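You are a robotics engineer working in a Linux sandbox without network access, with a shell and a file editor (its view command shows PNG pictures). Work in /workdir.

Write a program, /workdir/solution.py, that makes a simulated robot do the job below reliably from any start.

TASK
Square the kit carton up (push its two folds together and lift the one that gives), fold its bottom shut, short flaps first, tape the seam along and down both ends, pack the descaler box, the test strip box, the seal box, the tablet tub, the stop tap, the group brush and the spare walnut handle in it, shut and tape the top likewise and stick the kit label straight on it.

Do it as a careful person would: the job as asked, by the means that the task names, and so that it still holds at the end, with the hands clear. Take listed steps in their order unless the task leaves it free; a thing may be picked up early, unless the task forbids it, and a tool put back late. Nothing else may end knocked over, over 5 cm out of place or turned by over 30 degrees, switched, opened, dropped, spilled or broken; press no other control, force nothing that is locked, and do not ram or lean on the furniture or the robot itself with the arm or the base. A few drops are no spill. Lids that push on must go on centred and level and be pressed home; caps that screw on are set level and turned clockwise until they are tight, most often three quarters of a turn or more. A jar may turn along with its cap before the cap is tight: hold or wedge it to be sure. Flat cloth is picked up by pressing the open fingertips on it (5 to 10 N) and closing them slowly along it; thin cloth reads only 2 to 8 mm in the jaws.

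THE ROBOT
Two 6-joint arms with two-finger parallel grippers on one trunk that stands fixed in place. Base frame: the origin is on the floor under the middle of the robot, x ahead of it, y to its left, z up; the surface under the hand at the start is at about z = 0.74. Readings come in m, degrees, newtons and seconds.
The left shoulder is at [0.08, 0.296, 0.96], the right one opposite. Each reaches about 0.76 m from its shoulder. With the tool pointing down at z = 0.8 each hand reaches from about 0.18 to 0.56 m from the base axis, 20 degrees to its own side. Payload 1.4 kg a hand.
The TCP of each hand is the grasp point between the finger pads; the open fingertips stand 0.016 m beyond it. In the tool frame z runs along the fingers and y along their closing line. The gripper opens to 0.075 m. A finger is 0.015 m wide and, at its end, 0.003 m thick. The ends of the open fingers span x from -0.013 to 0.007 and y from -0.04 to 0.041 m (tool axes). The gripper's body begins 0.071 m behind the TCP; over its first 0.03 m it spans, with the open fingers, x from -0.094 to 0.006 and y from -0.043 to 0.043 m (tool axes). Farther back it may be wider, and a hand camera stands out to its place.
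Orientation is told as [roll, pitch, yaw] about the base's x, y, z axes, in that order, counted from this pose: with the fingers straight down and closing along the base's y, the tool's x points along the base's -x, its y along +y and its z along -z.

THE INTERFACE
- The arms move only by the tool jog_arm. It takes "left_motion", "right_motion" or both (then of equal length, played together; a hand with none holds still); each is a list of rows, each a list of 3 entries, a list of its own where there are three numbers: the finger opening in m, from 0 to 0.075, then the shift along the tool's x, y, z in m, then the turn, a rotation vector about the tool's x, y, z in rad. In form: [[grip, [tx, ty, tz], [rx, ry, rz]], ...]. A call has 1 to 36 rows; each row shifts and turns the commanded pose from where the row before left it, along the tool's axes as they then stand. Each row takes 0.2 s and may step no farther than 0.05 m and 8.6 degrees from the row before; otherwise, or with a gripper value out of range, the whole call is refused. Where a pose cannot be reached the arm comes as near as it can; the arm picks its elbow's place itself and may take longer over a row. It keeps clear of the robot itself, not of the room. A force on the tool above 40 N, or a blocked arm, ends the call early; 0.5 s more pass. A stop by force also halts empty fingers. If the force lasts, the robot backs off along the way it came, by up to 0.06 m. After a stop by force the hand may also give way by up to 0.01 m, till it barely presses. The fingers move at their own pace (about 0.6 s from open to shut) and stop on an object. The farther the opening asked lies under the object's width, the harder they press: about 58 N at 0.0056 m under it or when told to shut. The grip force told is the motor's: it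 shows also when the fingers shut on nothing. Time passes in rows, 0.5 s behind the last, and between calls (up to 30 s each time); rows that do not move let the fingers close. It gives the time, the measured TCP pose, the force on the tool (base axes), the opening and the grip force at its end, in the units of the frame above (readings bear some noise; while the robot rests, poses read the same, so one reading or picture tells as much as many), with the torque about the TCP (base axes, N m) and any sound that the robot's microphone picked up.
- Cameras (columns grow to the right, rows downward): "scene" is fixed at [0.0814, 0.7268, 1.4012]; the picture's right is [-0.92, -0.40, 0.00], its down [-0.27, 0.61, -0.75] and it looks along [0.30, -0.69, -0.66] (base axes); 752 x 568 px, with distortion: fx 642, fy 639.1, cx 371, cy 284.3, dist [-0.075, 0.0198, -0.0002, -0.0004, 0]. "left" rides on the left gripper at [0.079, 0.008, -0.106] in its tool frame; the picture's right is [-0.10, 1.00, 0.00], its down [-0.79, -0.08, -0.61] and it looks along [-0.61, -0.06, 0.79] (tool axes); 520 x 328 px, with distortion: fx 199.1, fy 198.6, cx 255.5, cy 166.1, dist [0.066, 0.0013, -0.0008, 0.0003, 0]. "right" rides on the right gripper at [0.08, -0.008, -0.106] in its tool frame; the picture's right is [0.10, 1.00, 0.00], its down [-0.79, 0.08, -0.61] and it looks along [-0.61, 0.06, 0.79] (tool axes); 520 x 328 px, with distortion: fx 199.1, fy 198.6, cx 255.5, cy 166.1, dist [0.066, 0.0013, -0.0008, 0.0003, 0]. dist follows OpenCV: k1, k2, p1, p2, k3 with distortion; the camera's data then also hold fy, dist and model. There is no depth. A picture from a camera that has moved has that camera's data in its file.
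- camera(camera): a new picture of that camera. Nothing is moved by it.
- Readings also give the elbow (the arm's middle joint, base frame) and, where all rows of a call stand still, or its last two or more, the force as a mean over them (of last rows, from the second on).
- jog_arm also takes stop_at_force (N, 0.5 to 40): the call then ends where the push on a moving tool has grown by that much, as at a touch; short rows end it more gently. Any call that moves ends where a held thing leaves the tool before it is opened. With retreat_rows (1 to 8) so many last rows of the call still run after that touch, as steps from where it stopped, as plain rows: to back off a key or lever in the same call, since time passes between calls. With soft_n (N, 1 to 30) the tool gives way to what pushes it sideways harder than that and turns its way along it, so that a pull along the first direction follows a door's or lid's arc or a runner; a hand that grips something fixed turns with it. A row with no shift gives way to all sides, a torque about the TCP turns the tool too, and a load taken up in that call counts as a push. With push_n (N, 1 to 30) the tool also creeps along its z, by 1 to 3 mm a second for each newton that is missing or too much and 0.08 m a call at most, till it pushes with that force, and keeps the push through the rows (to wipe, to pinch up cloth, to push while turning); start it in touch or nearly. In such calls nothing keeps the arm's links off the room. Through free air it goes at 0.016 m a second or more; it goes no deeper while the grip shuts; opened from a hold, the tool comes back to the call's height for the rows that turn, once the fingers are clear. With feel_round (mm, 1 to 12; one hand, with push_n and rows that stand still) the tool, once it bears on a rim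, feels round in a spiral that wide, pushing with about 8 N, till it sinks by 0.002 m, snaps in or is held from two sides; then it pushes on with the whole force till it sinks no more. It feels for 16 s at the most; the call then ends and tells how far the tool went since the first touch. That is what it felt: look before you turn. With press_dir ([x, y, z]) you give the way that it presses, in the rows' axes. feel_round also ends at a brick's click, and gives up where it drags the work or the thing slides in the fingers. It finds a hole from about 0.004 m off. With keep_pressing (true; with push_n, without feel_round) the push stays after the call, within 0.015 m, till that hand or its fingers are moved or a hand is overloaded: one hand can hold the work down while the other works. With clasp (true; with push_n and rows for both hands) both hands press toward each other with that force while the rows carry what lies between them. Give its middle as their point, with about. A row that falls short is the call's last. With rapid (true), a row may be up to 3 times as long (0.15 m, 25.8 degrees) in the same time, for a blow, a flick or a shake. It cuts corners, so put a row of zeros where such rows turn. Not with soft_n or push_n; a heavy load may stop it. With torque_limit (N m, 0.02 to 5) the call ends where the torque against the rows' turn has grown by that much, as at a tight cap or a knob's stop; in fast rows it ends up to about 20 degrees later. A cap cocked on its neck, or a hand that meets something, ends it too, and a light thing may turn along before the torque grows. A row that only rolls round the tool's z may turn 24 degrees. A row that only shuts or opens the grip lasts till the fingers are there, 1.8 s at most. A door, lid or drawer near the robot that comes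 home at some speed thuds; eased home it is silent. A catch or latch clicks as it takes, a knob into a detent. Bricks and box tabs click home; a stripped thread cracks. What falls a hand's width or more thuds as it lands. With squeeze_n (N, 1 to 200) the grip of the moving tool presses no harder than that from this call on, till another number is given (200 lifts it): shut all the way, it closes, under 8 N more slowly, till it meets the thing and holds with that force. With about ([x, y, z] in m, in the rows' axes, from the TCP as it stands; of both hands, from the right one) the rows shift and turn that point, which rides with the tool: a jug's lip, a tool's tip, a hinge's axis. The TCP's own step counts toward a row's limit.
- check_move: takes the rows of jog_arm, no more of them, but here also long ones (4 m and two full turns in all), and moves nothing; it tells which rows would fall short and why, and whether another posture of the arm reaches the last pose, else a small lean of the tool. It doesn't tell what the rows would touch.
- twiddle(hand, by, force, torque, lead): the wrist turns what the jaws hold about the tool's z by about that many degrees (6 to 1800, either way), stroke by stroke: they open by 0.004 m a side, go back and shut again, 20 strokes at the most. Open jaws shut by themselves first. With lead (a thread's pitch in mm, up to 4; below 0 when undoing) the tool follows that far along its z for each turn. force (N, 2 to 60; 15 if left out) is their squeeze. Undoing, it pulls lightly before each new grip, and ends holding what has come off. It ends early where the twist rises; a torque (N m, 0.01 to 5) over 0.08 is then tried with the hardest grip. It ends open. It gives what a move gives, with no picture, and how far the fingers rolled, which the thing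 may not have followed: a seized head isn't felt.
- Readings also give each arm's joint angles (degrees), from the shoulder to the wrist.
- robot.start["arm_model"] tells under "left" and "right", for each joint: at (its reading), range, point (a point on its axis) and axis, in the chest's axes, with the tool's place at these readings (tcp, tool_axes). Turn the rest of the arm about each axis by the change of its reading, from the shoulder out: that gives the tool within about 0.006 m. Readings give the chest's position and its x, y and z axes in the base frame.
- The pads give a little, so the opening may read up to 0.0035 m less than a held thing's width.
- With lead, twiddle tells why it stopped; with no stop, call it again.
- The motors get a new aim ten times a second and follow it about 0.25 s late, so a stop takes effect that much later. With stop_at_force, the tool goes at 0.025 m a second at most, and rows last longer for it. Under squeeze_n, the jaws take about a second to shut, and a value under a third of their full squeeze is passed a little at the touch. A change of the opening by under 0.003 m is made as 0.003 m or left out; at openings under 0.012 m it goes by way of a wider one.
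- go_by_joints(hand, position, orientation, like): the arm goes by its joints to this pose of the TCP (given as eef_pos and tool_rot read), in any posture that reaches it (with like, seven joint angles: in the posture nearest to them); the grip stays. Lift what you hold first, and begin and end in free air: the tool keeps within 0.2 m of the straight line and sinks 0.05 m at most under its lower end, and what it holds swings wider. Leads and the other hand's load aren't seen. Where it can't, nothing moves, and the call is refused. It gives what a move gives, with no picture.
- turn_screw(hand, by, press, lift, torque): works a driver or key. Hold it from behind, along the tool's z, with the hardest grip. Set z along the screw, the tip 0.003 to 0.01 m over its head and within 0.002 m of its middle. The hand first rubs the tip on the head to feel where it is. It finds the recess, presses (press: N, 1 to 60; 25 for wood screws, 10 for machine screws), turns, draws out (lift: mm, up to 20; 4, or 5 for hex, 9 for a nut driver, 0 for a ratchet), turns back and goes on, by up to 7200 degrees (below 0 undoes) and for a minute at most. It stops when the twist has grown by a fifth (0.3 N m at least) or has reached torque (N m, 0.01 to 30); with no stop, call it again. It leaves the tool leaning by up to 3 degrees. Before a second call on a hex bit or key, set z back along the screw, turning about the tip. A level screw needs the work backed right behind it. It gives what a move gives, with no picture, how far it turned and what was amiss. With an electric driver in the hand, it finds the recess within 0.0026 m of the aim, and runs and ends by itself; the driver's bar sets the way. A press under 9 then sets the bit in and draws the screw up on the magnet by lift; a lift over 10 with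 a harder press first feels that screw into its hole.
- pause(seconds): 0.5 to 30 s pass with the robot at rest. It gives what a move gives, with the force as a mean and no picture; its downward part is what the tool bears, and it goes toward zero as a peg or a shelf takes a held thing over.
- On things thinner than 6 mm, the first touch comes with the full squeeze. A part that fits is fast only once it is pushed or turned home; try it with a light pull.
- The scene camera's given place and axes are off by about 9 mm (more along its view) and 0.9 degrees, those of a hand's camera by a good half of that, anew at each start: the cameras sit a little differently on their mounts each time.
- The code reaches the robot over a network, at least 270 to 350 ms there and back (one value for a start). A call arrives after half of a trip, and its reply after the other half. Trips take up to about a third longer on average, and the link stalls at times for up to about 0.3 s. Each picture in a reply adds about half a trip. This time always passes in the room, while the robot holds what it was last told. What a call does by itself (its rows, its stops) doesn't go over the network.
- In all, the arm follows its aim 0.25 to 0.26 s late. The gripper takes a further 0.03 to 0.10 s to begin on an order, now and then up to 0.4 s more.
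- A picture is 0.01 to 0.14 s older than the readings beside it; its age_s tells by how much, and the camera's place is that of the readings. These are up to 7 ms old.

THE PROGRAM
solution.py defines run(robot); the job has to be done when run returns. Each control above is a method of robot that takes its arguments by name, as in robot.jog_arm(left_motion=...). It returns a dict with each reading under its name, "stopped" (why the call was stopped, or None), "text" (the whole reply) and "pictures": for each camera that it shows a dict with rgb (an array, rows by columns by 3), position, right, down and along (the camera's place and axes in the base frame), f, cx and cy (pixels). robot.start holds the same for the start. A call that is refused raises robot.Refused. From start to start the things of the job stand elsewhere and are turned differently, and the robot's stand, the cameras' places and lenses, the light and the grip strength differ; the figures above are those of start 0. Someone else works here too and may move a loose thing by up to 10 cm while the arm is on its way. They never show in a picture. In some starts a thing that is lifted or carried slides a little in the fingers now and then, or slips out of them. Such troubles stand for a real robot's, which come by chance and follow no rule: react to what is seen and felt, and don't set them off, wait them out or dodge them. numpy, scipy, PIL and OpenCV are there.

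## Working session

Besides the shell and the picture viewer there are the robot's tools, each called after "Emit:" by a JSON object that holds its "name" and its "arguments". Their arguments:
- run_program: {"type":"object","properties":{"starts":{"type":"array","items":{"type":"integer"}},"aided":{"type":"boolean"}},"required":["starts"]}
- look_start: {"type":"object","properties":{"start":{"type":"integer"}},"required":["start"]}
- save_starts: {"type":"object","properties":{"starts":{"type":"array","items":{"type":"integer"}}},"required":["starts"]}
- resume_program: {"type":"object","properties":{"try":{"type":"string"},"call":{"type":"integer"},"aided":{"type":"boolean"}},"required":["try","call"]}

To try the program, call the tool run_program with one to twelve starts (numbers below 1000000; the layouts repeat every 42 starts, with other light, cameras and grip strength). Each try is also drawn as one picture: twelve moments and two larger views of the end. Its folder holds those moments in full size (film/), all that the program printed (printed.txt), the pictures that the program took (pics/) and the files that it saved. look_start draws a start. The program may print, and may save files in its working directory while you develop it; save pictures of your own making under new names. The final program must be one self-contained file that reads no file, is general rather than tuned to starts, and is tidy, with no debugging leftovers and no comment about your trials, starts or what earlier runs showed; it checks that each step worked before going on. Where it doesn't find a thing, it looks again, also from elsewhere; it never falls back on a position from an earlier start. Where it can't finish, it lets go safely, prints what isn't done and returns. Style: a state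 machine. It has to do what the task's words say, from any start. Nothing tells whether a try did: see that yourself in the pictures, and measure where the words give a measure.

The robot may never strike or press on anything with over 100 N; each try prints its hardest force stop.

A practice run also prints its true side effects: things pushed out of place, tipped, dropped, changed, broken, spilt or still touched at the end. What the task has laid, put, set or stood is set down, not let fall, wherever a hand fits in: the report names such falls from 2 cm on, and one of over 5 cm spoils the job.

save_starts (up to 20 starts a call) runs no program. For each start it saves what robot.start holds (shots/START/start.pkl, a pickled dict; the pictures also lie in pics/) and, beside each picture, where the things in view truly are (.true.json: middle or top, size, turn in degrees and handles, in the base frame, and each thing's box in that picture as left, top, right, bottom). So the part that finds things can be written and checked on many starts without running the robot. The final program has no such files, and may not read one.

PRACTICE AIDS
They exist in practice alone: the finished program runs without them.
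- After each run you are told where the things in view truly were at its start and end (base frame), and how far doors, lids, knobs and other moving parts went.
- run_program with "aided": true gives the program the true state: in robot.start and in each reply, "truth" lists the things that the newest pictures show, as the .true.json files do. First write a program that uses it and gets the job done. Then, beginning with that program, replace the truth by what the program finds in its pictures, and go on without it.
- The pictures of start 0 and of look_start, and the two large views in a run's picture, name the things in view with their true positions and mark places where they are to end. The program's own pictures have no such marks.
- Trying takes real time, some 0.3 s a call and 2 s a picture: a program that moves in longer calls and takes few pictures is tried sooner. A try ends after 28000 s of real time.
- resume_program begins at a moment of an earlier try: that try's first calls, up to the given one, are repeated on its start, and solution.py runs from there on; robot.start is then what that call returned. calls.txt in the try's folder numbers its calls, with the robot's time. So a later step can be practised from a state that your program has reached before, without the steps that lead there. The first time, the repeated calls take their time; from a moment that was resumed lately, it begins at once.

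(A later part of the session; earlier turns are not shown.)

```bash
cd /workdir && cat src/ORDER && wc -l src/*.py && cat src/job.py
```

```text
core.py
plan.py
motion.py
camera.py
things.py
survey.py
carry.py
fold.py
tape.py
pack.py
label.py
job.py
   167 src/camera.py
   286 src/carry.py
   252 src/core.py
   202 src/dev.py
     6 src/devtail.py
   379 src/fold.py
   346 src/job.py
   109 src/label.py
   237 src/motion.py
    96 src/pack.py
   121 src/plan.py
   170 src/survey.py
   197 src/tape.py
   393 src/things.py
  2961 total
# ---------------------------------------------------------------- the job, state by state

class Job(Labeller):
    """Each state does a step, checks it and names the next state."""

    MOST_VISITS = {"pack": 30, "recover": 10, "place_flat": 12, "turn_over": 9, "take_gun": 12,
                   "check_flaps": 12, "face_carton": 10}
    AFTER_TROUBLE = {"loosen": "place_flat", "square": "place_flat", "stand_up": "place_flat",
                     "tape_seam": "check_flaps", "lay_gun": "check_flaps", "stick_label": "take_label"}

    def __init__(self, robot):
        super().__init__(robot)
        self.to_do = ["square the carton", "fold and tape the bottom", "pack the items", "fold and tape the top",
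                      "stick the label straight on", "put the tape gun back"]
        self.visits = Counter()
        self.bench = self.keep_out = self.interrupted = None

    def work(self, state):
        """Runs the states to their end; returns False if one of them has been tried too often."""
        self.visits.clear()
        while state is not None:
            name = state.__name__
            self.visits[name] += 1
            if self.visits[name] > self.MOST_VISITS.get(name, 6):
                return False
            state = self.step(state)
        return True

    def step(self, state):
        try:
            return state()
        except Exception as trouble:
            print(f"Trouble in {state.__name__}: {trouble}")
            if state != self.recover:
                self.interrupted = state.__name__
            return self.recover

    def done(self, part):
        if part in self.to_do:
            self.to_do.remove(part)
            self.visits.clear()

    # ------------------------------------------------ getting ready

    def survey(self):
        pictures = self.calibrate()
        carton, fit = flat_carton(pictures, self.on_the_table)
        if fit.agreement < 0.8:
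            raise Trouble("the carton was not found")
        self.seek(self.leaflet, self.label, self.gun, *self.items, pictures=pictures)
        self.carton = carton
        self.plan_bench()
        return self.clear

    def leeway(self, flat):
        """The room between the flat carton and what stands on the table."""
        return gap_between(flat.block(), (replace(self.label, size=(0.12, 0.118, FEEDER_HEIGHT), offset=0.026 * Y), self.leaflet))

    def plan_bench(self):
        """Chooses where to square the carton, and marks the parts of the table that the work needs."""
        def paths(flat):
            return {self.left: [pin_pose(flat, 0.03, 0.02), pin_pose(flat, 0.016, 0), stop_pose(flat, 0.018)],
                    self.right: [fork_pose(flat, 2, 0.007)[0].opened(OPEN) + 0.02 * flat.along]
                    + [fork_pose(flat, skew, 0.03)[0] for skew in (60, 125)]}
        places = [Carton(on_table(place), place[2]) for place in
                  product(np.arange(0.39, 0.48, 0.01), np.arange(-0.04, 0.21, 0.02), range(-81, -106, -3))]
        costs = {flat: (abs(flat.at[1]) + abs(flat.at[0] - 0.44)) / 15 + abs(flat.yaw + 92) / 3000
                 + max(0.0, 0.01 - self.ease(self.clasps(replace(flat, skew=90.0)), ["carton", self.gun, *self.items]))
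                 for flat in places if self.on_the_table(pin_pose(flat, 0.02, 0).tip) and self.leeway(flat) > 0.012}
        self.bench, _ = self.easiest(costs, paths, costs.get, without=["carton", self.gun, *self.items])
        self.keep_out = [grown(flat.block(), 0.02) for flat in (self.carton, self.detour(), self.bench)]
        self.keep_out += [block(self.bench.at - 0.015 * X, 0, (0.14, 0.84, 0.1)), block(vec(0.39, 0), 0, (0.19, 0.82, 0.1)),
                          block(vec(0.41, 0), 0, (0.36, 0.4, 0.1))]

    def detour(self):
        """A place short of the bench by way of which the flat carton gets past the label's feeder."""
        def squeeze(via):
            gaps = [self.leeway(flat) for flat in self.carton.way_to(via, self.bench)]
            return np.maximum(0.015 - vec(*gaps), 0).sum() + norm(via.at - self.bench.at) / 50
        return min((replace(self.bench, at=self.bench.at - back * X) for back in np.arange(0, 0.13, 0.03)), key=squeeze)

    def clear(self):
        gun = self.gun
        if gun.home is None or gap_to(gun, gun.at, self.keep_out) < -0.02:
            self.stow_gun()
            return self.clear
        self.put_aside(self.keep_out)
        return self.place_flat

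    def gun_places(self, xs, ys, yaws):
        """Places out of the way for the tape gun, the handiest first."""
        best = self.right.arm.base + 0.42 * heading(-45)
        return sorted(self.free_places(self.gun, xs, ys, yaws, self.keep_out),
                      key=lambda place: norm((place[0] - best)[:2]) + abs(wrap(place[1] - 40)) / 300)

    def gun_rests(self):
        """Places where the tape gun lies ready to be taken up for use."""
        places = self.gun_places(np.arange(0.24, 0.47, 0.02), np.arange(-0.68, -0.45, 0.02), range(20, 71, 10))
        return [place for place in places if self.grasp_ease(self.right, self.gun, gun_grasp(self.gun), *place) > 0.02]

    def plain_gun_grasps(self):
        """Grasps with the camera behind the gun or else over it. Those that lean over its roll hold the handle higher up."""
        gun = self.gun
        ways = [(180, lean, 0.015 + 0.008 * (lean > 0)) for lean in (-15, -5, -25, 8, 13, 18)]
        ways += [(0, lean, -0.015) for lean in (6, 18, 28, -10, -25)]
        grasps = [grasp_of(gun, spin, lean, tilt, slide=slide) for tilt in (0, -14, 14) for spin, lean, slide in ways]
        grasps = [replace(grasp, pose=grasp.pose + 0.011 * (grasp.pose.R[0, 2] < 0) * Z, gap=0.06) for grasp in grasps]
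        return [grasp for grasp in grasps if self.grasp_ease(self.right, gun, grasp, gun.at, gun.yaw) > 0.005]

    def stow_gun(self):
        """Takes the tape gun to a rest, or else part of the way there."""
        gun, xs, ys = self.gun, np.arange(0.24, 0.6, 0.03), np.arange(-0.68, -0.3, 0.03)
        halfway = self.gun_places(xs, ys, [gun.yaw + wrap(40 - gun.yaw) / 2])
        if not self.carry(self.right, gun, self.gun_rests() + halfway, self.plain_gun_grasps):
            self.drag_in(self.right, gun)

    # ------------------------------------------------ squaring the carton

    def place_flat(self):
        self.see_carton()
        carton, bench = self.carton, self.bench
        if carton.standing:
            return self.fold_short_flaps
        if carton.skew > 15:
            return self.stand_up if carton.skew > 75 else self.square
        if carton.near(bench, 0.017, 5):
            return self.loosen
        self.slide(self.detour(), bench)
        return self.place_flat

    def loosen(self):
        if not self.break_open():
            return self.place_flat
        self.carton = replace(self.carton, skew=10.0)
        self.see_carton()
        return self.square

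    def square(self):
        self.or_else = [replace(self.carton, skew=skew) for skew in (8.0, 50.0, 92.0)]
        self.push_square()
        self.carton = self.or_else.pop()
        return self.place_flat

    def stand_up(self):
        self.done("square the carton")
        self.roll()
        return self.place_flat

    # ------------------------------------------------ shutting the end that is up

    def fold_short_flaps(self):
        def paths(carton):
            return self.each(lambda hand: [short_pinch(hand, carton, 0.04), short_ready(hand, carton, 0.05)]
                             + [short_push(hand, carton, fold) for fold in (0, 30, 90, 135)]
                             + [astride(hand, carton, depth, 0.06) for depth in (-0.08, 0.0)]
                             + [long_pinch(carton, -1, 0, -0.03) if hand is self.left else parked(hand)])
        if self.carton.folds[1] == 0:
            spot, _ = self.easiest(self.spots(range(-75, -49, 5)), paths, without=["carton"],
                                   cost=lambda spot: max(spot.at[0] - 0.4, 0) / 5 - (spot.yaw + 50) / 1000)
            squared = self.steer(spot)
            self.see_carton()
            if not squared and self.visits["fold_short_flaps"] < 3:
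                return self.fold_short_flaps
            held_up = self.fold_short()
            if self.carton.shut and len(held_up) == 1:
                self.see_carton()
                self.shift_tub(*held_up)
        return self.crease_short_flaps

    def crease_short_flaps(self):
        self.carton = replace(self.carton, skew=90.0)
        self.see_carton()
        return self.bend_long_flaps if self.crease_short() else self.fold_short_flaps

    def bend_long_flaps(self):
        """Bends the far long flap, then the near one. One that springs right back has met a short flap."""
        def pinches(carton):
            return {self.left: [long_pinch(carton, side, fold, depth)
                                for side in (1, -1) for fold, depth in ((0, -0.03), (50, 0.03), (27, -0.035))]}
        self.see_carton()
        if self.carton.folds[2] < 15:
            spot, _ = self.easiest(self.spots(range(-58, -29, 4)), pinches, without=["carton"],
                                   cost=lambda spot: norm(spot.at - self.carton.at) / 10)
            self.bend_long(-1, 48, spot)
            self.see_carton()
        if self.carton.folds[2] < 6:
            return self.crease_short_flaps
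        self.bend_long(1, 52, unpressed(self.taping_spot()))
        return self.press_long_flaps

    def press_long_flaps(self):
        self.see_carton()
        return self.check_flaps if self.press_long() else self.press_long_flaps

    def check_flaps(self):
        """Tape holds the long flaps down, or else the carton has to stand well for taping."""
        self.see_carton()
        if min(self.carton.folds) > 70 and self.visits["tape_seam"]:
            self.carton = replace(self.carton, folds=(90.0,) * 4)
            return self.face_carton
        placed = self.carton.near(self.taping_spot(), 0.035, 9)
        return self.take_gun if placed or self.visits["bend_long_flaps"] > 2 else self.bend_long_flaps

    def take_gun(self):
        gun, rests = self.gun, self.gun_rests()
        if self.grasp_ease(self.right, gun, gun_grasp(gun), gun.at, gun.yaw) < 0.008:
            self.stow_gun()
            return self.take_gun
        if not self.take_up(self.right, gun, gun_grasp(gun)):
            return self.take_gun
        self.right.taken_from = rests[0] if rests else self.right.taken_from
        return self.tape_seam

    def tape_seam(self):
        self.draw_tape()
        return self.lay_gun

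    def lay_gun(self):
        self.park(self.left)
        self.set_down(self.right, *self.right.taken_from)
        return self.check_flaps

    def slid_to_best(self, yaw, place, paths):
        """Slides the carton to the spot near this place that suits the poses best, unless it stands about as well."""
        spot, ease = self.easiest(self.spots([yaw]), paths, lambda spot: norm(spot.at - place) / 6, without=["carton"])
        if self.carton.near(spot, 0.035, 12) and self.ease(paths(self.carton), ["carton"]) > min(0.012, ease - 0.008):
            return False
        self.slide(spot)
        self.see_carton()
        return True

    def face_carton(self):
        """Turns the taped carton to face the robot, ready to be turned over or labelled."""
        yaw, paths = (-95, self.labelling) if self.carton.shut else (-90, self.clasps)
        return self.face_carton if self.slid_to_best(yaw, on_table((0.42, 0)), paths) else self.check_tape

    def check_tape(self):
        if self.tape_holds():
            self.done("fold and tape the top" if self.carton.shut else "fold and tape the bottom")
        elif self.visits["tape_seam"] < 3:
            self.slide(self.taping_spot())
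            self.see_carton()
            return self.take_gun
        return self.take_label if self.carton.shut else self.turn_over

    # ------------------------------------------------ packing

    def turn_over(self):
        """Rolls the carton twice, so that it stands on its taped bottom."""
        carton = self.carton
        if carton.standing and carton.shut:
            return self.pack
        if not self.slid_to_best(-90, on_table((0.42 if carton.standing else 0.38, 0)), self.clasps):
            self.roll()
            self.see_carton()
        return self.turn_over

    def pack(self):
        thing = next((thing for name in SLOTS for thing in self.standing_about() if thing.name == name), None)
        if thing is None:
            self.done("pack the items")
            self.see_carton()
            return self.fold_short_flaps
        self.put_in(thing)
        return self.pack

    # ------------------------------------------------ the label

    def take_label(self):
        if self.right.holds:
            return self.stick_label
        self.park(self.left)
        self.look_for(self.right, self.label)
        return self.stick_label if self.peel_label() else self.take_label

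    def stick_label(self):
        self.lay_label()
        return self.rub_label

    def rub_label(self):
        found = self.label_on_top(self.see_carton())
        if found is None:
            return self.take_label
        self.wipe_label(found[0])
        found = self.label_on_top(self.see_carton())
        if found is not None and abs(found[1]) < 6:
            self.done("stick the label straight on")
        return self.return_gun

    # ------------------------------------------------ ending and mending

    def return_gun(self):
        gun = self.gun
        if gun.home is not None and (norm(gun.at - gun.home[0]) > 0.025 or abs(wrap(gun.yaw - gun.home[1])) > 15):
            at, yaw = gun.home
            places = [(at + vec(x, y, 0), yaw) for x, y in ((0, 0), (0, -0.015), (0.015, 0), (-0.015, 0), (0, 0.015))]
            if not self.carry(self.right, gun, places, self.plain_gun_grasps):
                self.stow_gun()
            self.look_for(self.right, gun)
            return self.return_gun
        self.done("put the tape gun back")
        return self.withdraw

    def withdraw(self):
        self.park(self.left, self.right)
        return None

    def free_hands(self):
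        """Backs the hands off from what they touch, sets down what they carry and finds what they have lost."""
        self.pause(2)
        for hand in self.hands.values():
            hand.relax()
            if hand.holds and hand.holds[0] is not self.label and not hand.holds[1].filled(hand.gap):
                self.note_loss(hand)
            if not hand.holds:
                self.set_grip(hand, min(hand.gap + 0.02, OPEN))
            if self.room(hand, hand.q)[0] < 0.02:
                self.move(hand, hand.aim.ahead(-0.03) + 0.03 * Z, step=0.01)
        for hand in self.hands.values():
            if hand.holds and hand.holds[0] is not self.label:
                self.make_way(hand)
                self.set_down(hand, *hand.taken_from)
        while self.astray:
            self.find_lost(*self.astray[0])
            del self.astray[0]

    def recover(self):
        """After a step has gone wrong, sees how things stand and takes the work up again."""
        self.free_hands()
        if self.carton is not None:
            self.see_carton()
        return getattr(self, self.AFTER_TROUBLE.get(self.interrupted, self.interrupted))

    def give_up(self):
        self.free_hands()
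        if self.right.holds:
            self.put_label_back()
        return self.return_gun


def run(robot):
    job = Job(robot)
    if not job.work(job.survey):
        job.work(job.give_up)
    if job.to_do:
        print("Not done: " + ", ".join(job.to_do))
```

```bash
cd /workdir && cat src/fold.py src/pack.py
```

```text
# ---------------------------------------------------------------- squaring, turning and folding the carton

ASIDE, FORK_ASIDE = 0.047, 0.035      # how far on the near side of the middle the fingers touch short flaps and folds


def flap_axes(inward, edge, lean_in, lean_along):
    """The tool across a flap, fingers down; they lean to point inward and along its edge."""
    return turn(np.cross(inward, Z), lean_in) @ turn(np.cross(edge, Z), lean_along) @ tool_axes(-Z, -edge)


def on_flap(carton, inward, fold, radius, outside=0.0):
    """The point on an upper flap's middle line at this radius from its hinge, and the way it moves in folding."""
    short = abs(inward @ carton.along) > 0.7
    hinge = carton.middle + (SHORT_HINGE if short else LONG_HINGE) * Z - ((LENGTH if short else WIDTH) + BOARD) / 2 * inward
    way = cos(fold) * inward - sin(fold) * Z
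    return hinge + radius * (cos(fold) * Z + sin(fold) * inward) - outside * way, way


def press_pose(hand, point):
    """Shut fingers that stand on a point. The farther and higher it is, the more they lean."""
    reach = point - hand.arm.base
    out = heading(bearing(reach))
    return tip_at(point, tool_axes(-Z + np.interp(norm(reach[:2]) + 0.6 * reach[2], (0.36, 0.52), (0.2, 0.6)) * out, -out))


def fork_pose(carton, skew, depth):
    """The open right hand with the fold that lifts on its lower finger, `depth` from the tip."""
    u, pitch = carton.along, 68
    slope = lambda degrees: cos(degrees) * u + sin(degrees) * Z
    touch = (carton.at + LENGTH / 2 * u + BOARD * Z - FORK_ASIDE * carton.across + WIDTH * slope(skew)
             + BOARD * slope(skew - 90) - depth * slope(max(skew, pitch)))
    fingers = np.interp(skew, (60, 125), (0.3, 0.4)) * carton.across - slope(pitch)
    return tip_at(touch + OPEN / 2 * slope(pitch + 90), tool_axes(fingers, -carton.across)), touch


def pin_pose(carton, outside, height):
    """The left hand's shut fingers at the near edge, where the lower flap stands out from under the upper one."""
    u, w = carton.along, carton.across
    return tip_at(carton.at - 0.03 * u - (LONG_HINGE + FLAP + outside) * w + height * Z, tool_axes(-Z + 0.47 * w + 0.27 * u, -u))


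def stop_pose(carton, away=0.0, height=0.001, lean=37):
    """The left hand's shut fingers against the fold that stays down."""
    u, w = carton.along, carton.across
    return tip_at(carton.at - (LENGTH / 2 + away) * u - FORK_ASIDE * w + height * Z, tool_axes(sin(lean) * u - cos(lean) * Z, -w))


def clasp_pose(hand, point, u, pitch, away=0.0):
    """Shut fingers on a short wall; the point is the middle between both hands."""
    s = hand.arm.side
    lean = turn(-u, pitch) @ np.cross(Z, u)
    return tip_at(point - s * (LENGTH / 2 + BOARD / 2 + away) * u, tool_axes(cos(74) * lean + sin(74) * s * u, s * u))


def short_pinch(hand, carton, raised=0.0):
    """The fingers on both sides of the upright short flap on this hand's side."""
    edge = heading(carton.yaw + carton.skew)
    inward = hand.arm.side * np.cross(edge, Z)
    point = carton.middle + (SHORT_HINGE + FLAP - 0.02 + raised) * Z - hand.arm.side * (LENGTH + BOARD) / 2 * carton.along
    return Pose(point, flap_axes(inward, edge, 0, 20))


def short_push(hand, carton, fold, force=0.0):
    """The end of the outer finger's pad on a short flap. As the hand sinks, it keeps near the near long flap,
    which then fits in under the camera's arm."""
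    inward = hand.arm.side * carton.along
    touch, way = on_flap(carton, inward, fold, 0.06, BOARD / 2)
    touch = touch + 0.002 * inward - np.interp(fold, (0, 45), (0.02, ASIDE)) * carton.across
    R = flap_axes(inward, carton.across, np.interp(fold, (0, 60, 90, 130), (0, 22, 22, 12)), np.interp(fold, (60, 110), (12, 0)))
    gap = np.interp(fold, (70, 105), (0.045, 0.016))
    return tip_at(touch + gap / 2 * np.sign(R[:, 1] @ inward) * R[:, 1], R).opened(gap).pushing(force * way, touch)


def short_ready(hand, carton, raised=0.0):
    """The fingers on both sides of a short flap or above it, not yet touching it."""
    inward = hand.arm.side * carton.along
    tip = short_push(hand, carton, 0).tip - 0.014 * inward + raised * Z
    return tip_at(tip, flap_axes(inward, carton.across, 0, 12 + 160 * raised)).opened(0.045)


def astride(hand, carton, depth, gap, clear=0.0):
    """Open fingers astride a short wall: the outer one so far clear of it, the inner one on its folded flap."""
    inward = hand.arm.side * carton.along
    middle = on_flap(carton, inward, 0, -depth)[0] + ((gap - BOARD) / 2 - clear) * inward - ASIDE * carton.across
    return tip_at(middle, flap_axes(inward, carton.across, 0, np.interp(depth, (-0.05, 0.0), (15, 0)))).opened(gap)


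def long_pinch(carton, side, fold, depth=0.03, lead=0.0):
    """The left hand's fingers on both sides of the near (side 1) or far (side -1) long flap."""
    inward = side * carton.across
    return tip_at(on_flap(carton, inward, fold, FLAP - depth)[0], flap_axes(inward, carton.along, -fold - lead, 25))


def long_push(hand, carton, fold, force=0.0):
    """Shut fingers on a long flap: the left ones on the far flap, the right ones on the near flap."""
    s, u = hand.arm.side, carton.along
    inward = -s * carton.across
    touch, way = on_flap(carton, inward, fold, np.interp(fold, (30, 90), (0.07, 0.064)), BOARD / 2)
    fingers = -Z + 0.4 * inward + 0.9 * u if s > 0 else -Z + 0.7 * inward - 0.4 * u
    touch = touch - s * np.interp(fold, (35, 55, 85), (0.015, 0.025, 0.04)) * u
    return tip_at(touch, tool_axes(fingers, -X)).pushing(force * way)


def steps(first, last, size):
    """Even steps from the first value (left out) to the last."""
    return np.linspace(first, last, int(np.ceil(abs(last - first) / size)) + 1)[1:]


class Folder(Carrier):
    """The robot as it works on the carton."""

    def each(self, pose_of):
        return {hand: pose_of(hand) for hand in self.hands.values()}

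    def swing_both(self, poses):
        for hand, pose in poses.items():
            self.swing(hand, pose)

    def held_up(self):
        return [hand for hand in self.hands.values() if hand.pose.p[2] > hand.aim.p[2] + 0.014]

    def spots(self, yaws):
        """The carton, square, at free places in the middle of the table."""
        places = product(np.arange(0.36, 0.5, 0.01), np.arange(-0.04, 0.05, 0.02), yaws)
        return [replace(self.carton.moved(x, y, yaw), skew=90.0) for x, y, yaw in places if x > self.edges[0][0] + 0.105
                and gap_between(block(vec(x, y), yaw, (0.25, 0.18, 0)), self.standing_about()) > 0.015]

    def slide(self, *goals):
        """Presses on the flat or shut carton with both hands and slides it to these places in turn."""
        start = self.carton
        if start.skew > 45:
            height, ys = start.block()[2][2], (-0.065, -0.04, 0.04, 0.065) if start.standing else (-0.03, 0.03)
            spots = [(vec(-x, y, height), vec(x, -y, height)) for x in (0.095, 0.07) for y in ys]
        else:
            spots = [(vec(a, y, 0.009), vec(a + 0.24, y, 0.01)) for a in (-0.09, -0.03, 0.02) for y in (0.0, -0.08, 0.04)]

        def paths(spot, cartons):
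            return {hand: [press_pose(hand, carton.at + turn(Z, carton.yaw) @ point) for carton in cartons]
                    for hand, point in zip(self.hands.values(), spot)}
        spot, _ = self.easiest(spots, lambda spot: paths(spot, (start, start.towards(goals[0], 0.5), *goals)), without=["carton"])
        way = paths(spot, start.way_to(*goals))
        self.swing_both(self.each(lambda hand: (way[hand][0] + 0.035 * Z).opened(0.0)))
        self.settle(self.left, self.right, within=0.003)
        force = (-8.0 if start.shut else -5.0) * Z
        self.both(self.each(lambda hand: way[hand][0].pushing(force)), 6)
        felt = self.each(lambda hand: np.clip((hand.pose.p - hand.aim.p) @ Z, -0.005, 0.003) * Z)
        self.track(self.each(lambda hand: [pose.pushing(force) + felt[hand] for pose in way[hand]]),
                   chunk=5, most=0.9 * norm(force), within=0.004)
        self.both(self.each(lambda hand: way[hand][-1] + 0.04 * Z), 4)
        self.carton = goals[-1]

    def pin_down(self, outside, height):
        """Lowers the left fingertips at the flat carton's near edge and then presses; returns their height."""
        pose = pin_pose(self.carton, outside, height)
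        self.move(self.left, pose, step=0.003)
        self.both({self.left: pose.pushing(0.5 * self.carton.across - 7 * Z)}, 4)
        return self.left.pose.tip[2] - TABLE

    def pin(self):
        """Feels for the strip of the lower sheet that stands out and presses on it; returns its felt height."""
        carton, left = self.carton, self.left
        table = self.pin_down(0.016, 0.001)
        inside, clear = 0.009, 0.0058
        for _ in range(4):
            self.move(left, left.aim.slack(), pin_pose(carton, 0.016, table + 0.02))
            hover = table + clear
            for outside in np.linspace(0.014, -inside, 4):
                self.move(left, pin_pose(carton, outside, hover), step=0.004)
                hover += 0.7 * (TABLE + table + clear - left.pose.tip[2])
            height = self.pin_down(-inside, table + 0.0025)
            if height > table + 0.0055:
                clear -= 0.001
            elif height < table + 0.0008:
                inside, clear = inside + 0.004, clear + 0.0005
            else:
                return height
        return None

    def break_open(self):
        """Holds the lower sheet down by its edge and pushes the right fold toward the left one, so that it rises.
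        Returns whether the hold lasted."""
        carton, left, right = self.carton, self.left, self.right

        def push(skew, share=1.0):
            pose, touch = fork_pose(carton, skew, np.interp(skew, (10, 60), (0.007, 0.018)))
            along, up = np.interp(skew, (2, 25, 60), (3.5, 4, 3.8)), np.interp(skew, (2, 25, 60), (1, 0.6, -0.3))
            return pose.pushing(share * (up * Z - along * (carton.along + 0.45 * carton.across)), touch)
        ready = push(2).slack() + 0.015 * carton.along
        self.swing_both({left: pin_pose(carton, 0.016, 0.04).opened(0.0), right: (ready + 0.05 * Z).opened(OPEN)})
        self.settle(left, right, within=0.002)
        self.both({left: pin_pose(carton, 0.016, 0.012), right: ready.pushing(-0.5 * Z)}, 5)
        strip = self.pin()
        holding = lambda: strip is not None and left.pose.tip[2] > TABLE + strip - 0.0013
        if holding():
            self.move(right, push(2), step=0.008)
            self.play({right: [push(skew) for skew in steps(2, 35, 3)]})
        held = holding()
        if held:
            self.play({right: [push(skew) for skew in steps(35, 60, 3)]})
            self.play({right: [push(skew, np.interp(skew, (15, 60), (0.1, 0.8))) for skew in steps(60, 10, 5)]})
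        elif strip is not None:
            self.play({right: [push(skew, 0) for skew in steps(35, 5, 5)]})
        self.move(right, right.aim.slack() + 0.03 * carton.along + 0.01 * Z, right.aim.slack() + 0.03 * carton.along + 0.06 * Z)
        self.move(left, left.pose + 0.003 * Z, pin_pose(carton, 0.005, 0.06), step=0.015)
        return held

    def push_square(self):
        """Pushes the two folds together, and the short walls on past upright, so that they stay square."""
        carton, left, right = self.carton, self.left, self.right
        u, first = carton.along, carton.skew
        along = lambda skew: np.interp(skew, (15, 45, 60, 90, 110, 135), (8, 6.5, 5.5, 3.5, 2, 1))
        down = lambda skew: np.interp(skew, (15, 45, 60, 90, 100, 120, 135), (0, 1.5, 2, 4, 6, 5, 4))
        stop = lambda force: stop_pose(carton).pushing(force * u - 2 * Z)

        def push(skew, along, down):
            pose, touch = fork_pose(carton, skew, np.interp(skew, (2, 10, 60, 90, 135), (0.008, 0.016, 0.022, 0.024, 0.034)))
            return pose.pushing(-along * u - down * Z, touch)

        def squeeze(skews, share=1.0):
            self.play({left: [stop(share * along(skew)) for skew in skews],
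                       right: [push(skew, share * along(skew), share * down(skew)) for skew in skews]})
        ready = push(first, 0, 0) + 0.02 * u
        self.swing_both({left: stop_pose(carton, 0.018, 0.05).opened(0.0), right: (ready + 0.05 * Z).opened(OPEN)})
        self.settle(left, right, within=0.003)
        self.both({left: stop_pose(carton, 0.018, 0.003), right: ready}, 5)
        for force in (2, along(first)):
            self.both({left: stop(force), right: push(first, force, 0)}, 6)
        midway = max(52.0, first + 5)
        squeeze(steps(first, midway, 2.5))
        if norm(left.pose.tip - right.pose.tip) > norm(left.aim.tip - right.aim.tip) + 0.024:
            squeeze(steps(midway, first, 5), 0.2)
            self.both({left: stop_pose(carton, 0.025, 0.05), right: ready + 0.02 * Z})
            return
        squeeze(steps(midway, max(100.0, midway + 3), 2.5))
        self.move(left, stop_pose(carton, 0.04, 0.04), stop_pose(carton, 0.14, 0.1, 15))
        self.play({right: [push(skew, along(skew), down(skew)) for skew in steps(100, 136, 3)]})
        self.pause(2)
        self.play({right: [push(skew, 0, np.interp(skew, (95, 130), (-3, 2))) for skew in steps(136, 85, 5)]})
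        self.move(right, right.aim.slack() + 0.05 * (u + Z))

    def roll_plan(self, carton, x):
        """For rolling the carton away from the robot by a quarter turn: the way of the point between the hands,
        as (point, long axis, pitch), and the carton after it."""
        below = carton.middle[2] - TABLE
        ahead = WIDTH / 2 + BOARD if carton.standing else LONG_HINGE + (BOARD / 2 if carton.shut else FLAP)
        first = carton.middle - 0.035 * carton.across
        way = []
        for angle, lift in [(0, 0), (0, 0.005)] + [(a, 0.012) for a in range(5, 91, 5)] + [(90, 0.006), (90, 0), (90, -0.005)]:
            share = min(angle / 60, 1.0)
            place = first + vec(angle / 90 * (x - first[0]), -share * first[1], 0)
            point = on_table(place, below * cos(angle) + (ahead + 0.035) * sin(angle) + lift)
            way.append((point, heading(carton.yaw + share * (-90 - carton.yaw)), 37 + angle))
        if carton.standing:
            return way, Carton(on_table((x, 0)), -90.0, 90.0, shut=True)
        return way, Carton(on_table((x, 0)), -90.0, carton.skew, standing=True, shut=carton.shut)

    def clasps(self, carton):
        return self.each(lambda hand: [clasp_pose(hand, *at) for at in self.roll_plan(carton, 0.38)[0][:13:4]])

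    def roll(self):
        """Clasps the carton by its short walls, off their middle, and lets it turn between the fingertips."""
        def leaving(hand, way):
            point, u, pitch = way[-2]
            return [clasp_pose(hand, point + 0.003 * Z, u, pitch - 5, 0.018),
                    clasp_pose(hand, point + 0.03 * Z, u, pitch - 45, 0.06)]

        def poses(x):
            way = self.roll_plan(self.carton, x)[0]
            return self.each(lambda hand: [clasp_pose(hand, *at) for at in way[10::5]] + leaving(hand, way))
        places = [x for x in np.arange(0.32, 0.45, 0.01) if x > self.edges[0][0] + 0.11]
        x, _ = self.easiest(places, poses, lambda x: abs(x - 0.37) / 50, without=["carton"])
        way, after = self.roll_plan(self.carton, x)
        first, u, pitch = way[0]
        pressing = lambda hand, point, u, pitch: clasp_pose(hand, point, u, pitch).pushing(4 * hand.arm.side * u + 0.5 * Z)
        self.swing_both(self.each(lambda hand: clasp_pose(hand, first + 0.07 * Z, u, pitch + 15, 0.04).opened(0.0)))
        self.both(self.each(lambda hand: clasp_pose(hand, first, u, pitch, 0.025)))
        self.settle(self.left, self.right, within=0.003)
        self.both(self.each(lambda hand: pressing(hand, *way[0])), 8)
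        self.carton, self.or_else = after, [self.carton]
        self.play(self.each(lambda hand: [pressing(hand, *at) for at in way[1:]]))
        self.both(self.each(lambda hand: leaving(hand, way)[0]), 4)
        self.both(self.each(lambda hand: leaving(hand, way)[1]))

    def steer(self, goal):
        """Takes the open carton by its short flaps and slides it to a new place.
        Returns whether both were gripped, which squares it."""
        start = self.carton
        self.swing_both(self.each(lambda hand: short_pinch(hand, start, 0.06).opened(0.045)))
        self.settle(self.left, self.right, within=0.003)
        self.both(self.each(lambda hand: short_pinch(hand, start)), 4)
        self.play(self.each(lambda hand: [hand.aim.opened(0.0)]), squeeze_n=30)
        gripped = [hand.gap > 0.001 for hand in self.hands.values()]
        if any(gripped):
            self.track(self.each(lambda hand: [short_pinch(hand, carton) for carton in start.way_to(goal, goal)]),
                       chunk=4, most=6.0, within=0.004)
            self.carton = goal
        self.play(self.each(lambda hand: [hand.aim.opened(0.045)]))
        self.both(self.each(lambda hand: short_pinch(hand, self.carton, 0.06)))
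        return all(gripped)

    def fold_short(self, farthest=135):
        """Folds both short flaps at once, and well past level, as they spring back. Returns the hands that were held up."""
        carton = self.carton
        force = lambda fold: np.interp(fold, (0, 15, 90, 135), (1, 5.5, 5.5, 7.5))
        self.swing_both(self.each(lambda hand: short_ready(hand, carton, 0.05)))
        self.settle(self.left, self.right, within=0.003)
        self.both(self.each(lambda hand: short_ready(hand, carton)), 4)
        self.play(self.each(lambda hand: [short_push(hand, carton, fold, force(fold)) for fold in (0, *steps(0, farthest, 5))]))
        self.carton, held_up = replace(carton, folds=(0.0, 70.0, 0.0, 70.0)), self.held_up()
        self.play(self.each(lambda hand: [short_push(hand, carton, fold) for fold in steps(farthest, 60, 8)]))
        self.both(self.each(lambda hand: astride(hand, carton, -0.055, 0.06, 0.008)))
        return held_up

    def crease_short(self, farthest=152):
        """Squeezes each short flap against its wall so far that it springs back to level.
        Returns False if a hand is held up by a flap that still stands."""
        carton, depth = self.carton, 0.032
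        hinge = carton.middle[2] + SHORT_HINGE
        self.swing_both(self.each(lambda hand: astride(hand, carton, -0.09, 0.06, 0.008)))
        self.both(self.each(lambda hand: astride(hand, carton, -0.04, 0.06, 0.008)))
        self.settle(self.left, self.right, within=0.002)
        force = lambda deep: np.interp(deep, (-0.02, 0), (0, -6)) * Z
        self.play(self.each(lambda hand: [astride(hand, carton, deep, 0.06, 0.008).pushing(force(deep))
                                          for deep in steps(-0.04, depth, 0.008)]))
        down = not self.held_up()
        if down:
            self.track(self.each(lambda hand: [astride(hand, carton, depth, gap).pushing(-5 * Z)
                                               for gap in (0.05, 0.042, 0.034, 0.034)]), within=0.002, most=5.0, squeeze_n=200)
            gap = lambda hand: BOARD + (hinge - hand.pose.tip[2]) * np.tan(np.radians(180 - farthest))
            self.play(self.each(lambda hand: [astride(hand, carton, depth, gap(hand)).pushing(-5 * Z)] * 2))
        self.play(self.each(lambda hand: [astride(hand, carton, depth, gap, 0.004) for gap in (0.036, 0.05) if down]
                            + [astride(hand, carton, deep, 0.06, 0.008) for deep in steps(depth, -0.09, 0.02)]))
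        self.carton = replace(carton, folds=(carton.folds[0], 90.0 * down, carton.folds[2], 90.0 * down))
        return down

    def bend_long(self, side, farthest, goal=None):
        """Pinches a long flap and bends it over; with a goal, then slides the carton there by it."""
        carton, left = self.carton, self.left
        first = carton.folds[1 - side]
        self.make_way(left)
        self.swing(left, long_pinch(carton, side, first, -0.03).opened(0.04))
        self.settle(left, within=0.003)
        self.move(left, long_pinch(carton, side, first), step=0.015)
        self.set_grip(left, 0.0, squeeze_n=200)
        if left.gap < 0.001:
            self.set_grip(left, 0.04)
            self.move(left, long_pinch(carton, side, first, -0.03))
            raise Trouble("a long flap was not gripped")
        self.play({left: [long_pinch(carton, side, fold, lead=min(fold, 5)).pushing(-5 * Z)
                          for fold in (first, *steps(first, farthest, 5))]})
        rest = 0.55 * farthest
        self.play({left: [long_pinch(carton, side, fold).pushing(-2 * Z) for fold in steps(farthest, rest, 5)]})
        if goal is not None:
            self.track({left: [long_pinch(moved, side, rest) for moved in carton.way_to(goal, goal)]}, within=0.004)
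            carton = goal
        self.set_grip(left, 0.035)
        self.move(left, long_pinch(carton, side, rest, -0.035))
        folds = list(carton.folds)
        folds[1 - side] = rest
        self.carton = replace(carton, folds=tuple(folds))

    def press_long(self):
        """Pushes both long flaps down together; returns whether they went all the way."""
        carton = self.carton
        first = min(carton.folds[0], carton.folds[2]) - 5
        outward = lambda hand: hand.arm.side * carton.across
        self.swing_both(self.each(lambda hand: (long_push(hand, carton, first) + 0.03 * Z + 0.035 * outward(hand)).opened(0.0)))
        self.settle(self.left, self.right, within=0.003)
        self.both(self.each(lambda hand: long_push(hand, carton, first) + 0.012 * outward(hand)))
        force = lambda fold: np.interp(fold - first, (5, 25, 70), (0, 4.5, 6))
        self.track(self.each(lambda hand: [long_push(hand, carton, fold, force(fold)) for fold in steps(first, 90, 4)]),
                   most=6.0, within=0.006)
        down = max(hand.pose.tip[2] for hand in self.hands.values()) < carton.top[2] + 0.014
        self.play(self.each(lambda hand: [long_push(hand, carton, fold) for fold in (80, 70, 60, 50)]))
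        self.both(self.each(lambda hand: hand.aim + 0.05 * Z + 0.06 * outward(hand)))
        self.carton = replace(carton, folds=(47.0, carton.folds[1], 47.0, carton.folds[3]))
        return down


# ---------------------------------------------------------------- packing

FLOOR = 2 * BOARD
UPRIGHT = (1, -4, -6, -9)

# In the order of packing: the shift along the item's own x, the place across the carton and the height of what it
# rests on. All stay near the middle of the carton's length, since the short flaps dip in at its ends as they are folded.
SLOTS = {"descaler box": (0.0, -0.055, 0.0),
         "test strip box": (0.0, 0.058, 0.0),
         "spare walnut handle": (0.007, 0.021, 0.0),
         "group brush": (-0.013, -0.009, 0.0),
         "seal box": (0.0, 0.052, 0.024),
         "tablet tub": (0.0, -0.05, 0.034),
         "stop tap": (0.0, 0.046, 0.05)}


def slot_of(carton, thing, grasp, flip):
    """An item's place and turn in the carton."""
    shift, aside, base = SLOTS[thing.name]
    yaw = carton.yaw + flip - bearing(grasp.pose.R[:, 0])
    return carton.at + shift * heading(yaw) + aside * carton.across + (FLOOR + base) * Z, yaw


def way_in(carton, thing, grasp, flip, tilt, lean, shoulder):
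    """Poses from above the flaps down to an item's slot. The hand is long, so it lies along the carton, and near
    a wall it tilts toward the middle. High up it leans away from the shoulder, to spare the wrist."""
    _, aside, base = SLOTS[thing.name]
    (at, yaw), outward = slot_of(carton, thing, grasp, flip), np.sign(aside) * carton.across
    level, edge, depth = grasp.at(at, yaw), at - thing.width / 2 * outward, carton.block()[2][2] - FLOOR - base

    def turned(tilt, lean):
        R = turn(np.cross(at - shoulder, Z), lean) @ turn(np.cross(outward, Z), tilt)
        return Pose(edge + R @ (level.p - edge), R @ level.R)
    return [turned(0, lean + 9) + (depth + 0.024) * Z - 0.6 * aside * carton.across,
            turned(0.4 * tilt, lean) + (depth - 0.06) * Z - 0.4 * aside * carton.across,
            turned(tilt, 0.3 * lean) + 0.04 * Z, turned(tilt, 0)]


class Packer(Taper):
    """The robot as it puts the items into the open carton."""

    def easiest_way_in(self, thing, grasp):
        """The way to an item's slot, and its margin."""
        way = lambda choice: way_in(self.carton, thing, grasp, *choice, self.left.arm.base)
        choice, ease = self.easiest(list(product((0, 180), range(0, 28, 3), (0, 4, 8))), lambda choice: {self.left: way(choice)},
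                                    lambda choice: (choice[1] + choice[2]) / 2500,
                                    without=["opening"], gap=thing.width + 0.004, touch=0.007)
        return way(choice), ease

    def lower_in(self, way):
        """Takes the held item in along this way, lets go of it and comes back out.
        Where another item holds the fingers up, it tries a little to the side."""
        left = self.left
        self.swing(left, way[0], carrying=True)
        self.settle(left, within=0.003, carrying=True)
        self.move(left, *way[1:-1], step=0.02, carrying=True)
        for aside in (0.0, 0.007, -0.007, 0.012, 0.0035):
            above, pose = (pose + aside * self.carton.across for pose in way[-2:])
            self.move(left, above, step=0.012, carrying=True)
            self.settle(left, carrying=True)
            self.move(left, pose + 0.012 * Z, step=0.012, carrying=True)
            self.settle(left, within=0.004, carrying=True)
            self.move(left, pose, step=0.004)
            if (left.pose.p - pose.p)[2] < 0.017:
                break
        self.let_go(left, left.gap + 0.009)
        self.move(left, above, step=0.015)
        self.move(left, way[1], way[0])

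    def put_in(self, thing):
        """Sets an item down in its slot, or else makes it readier for that."""
        left = self.left
        grasps = [grasp for lean in UPRIGHT for grasp in self.usable(left, thing, square_grasps(thing, [lean]), 0.003)[:3]]
        ways = [(grasp, *self.easiest_way_in(thing, grasp)) for grasp in grasps[thing.misses % max(len(grasps), 1):]]
        grasp, way, ease = max(ways, key=lambda way: min(way[2], 0.004), default=(None, None, -1.0))
        if ease < (-0.006 if thing.readied else 0.004):
            thing.readied = True
            self.move_one([thing], [grown(self.carton.block(), 0.06)], [-4])
        elif self.take_up(left, thing, grasp):
            self.lower_in(way)

    def shift_tub(self, hand):
        """Presses on the tub's lid and draws it out from under the short flap on this hand's side."""
        carton, (_, aside, base) = self.carton, SLOTS["tablet tub"]
        inward, height = hand.arm.side * carton.along, FLOOR + base + TUB_HEIGHT
        pose = tip_at(carton.at - 0.014 * inward + aside * carton.across + height * Z, flap_axes(inward, carton.across, 0, 0))
        above = tip_at(pose.tip + 0.12 * Z, flap_axes(inward, carton.across, 0, 15)).opened(0.0)
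        self.make_way(hand)
        self.swing(hand, above)
        self.move(hand, pose + 0.015 * Z, step=0.02)
        self.settle(hand)
        self.move(hand, pose.pushing(-4 * Z), step=0.005)
        self.track({hand: line(hand.aim, hand.aim + 0.014 * inward, 0.004)}, most=4.0, within=0.003)
        self.move(hand, hand.aim.slack() + 0.015 * Z, above, step=0.02)
```

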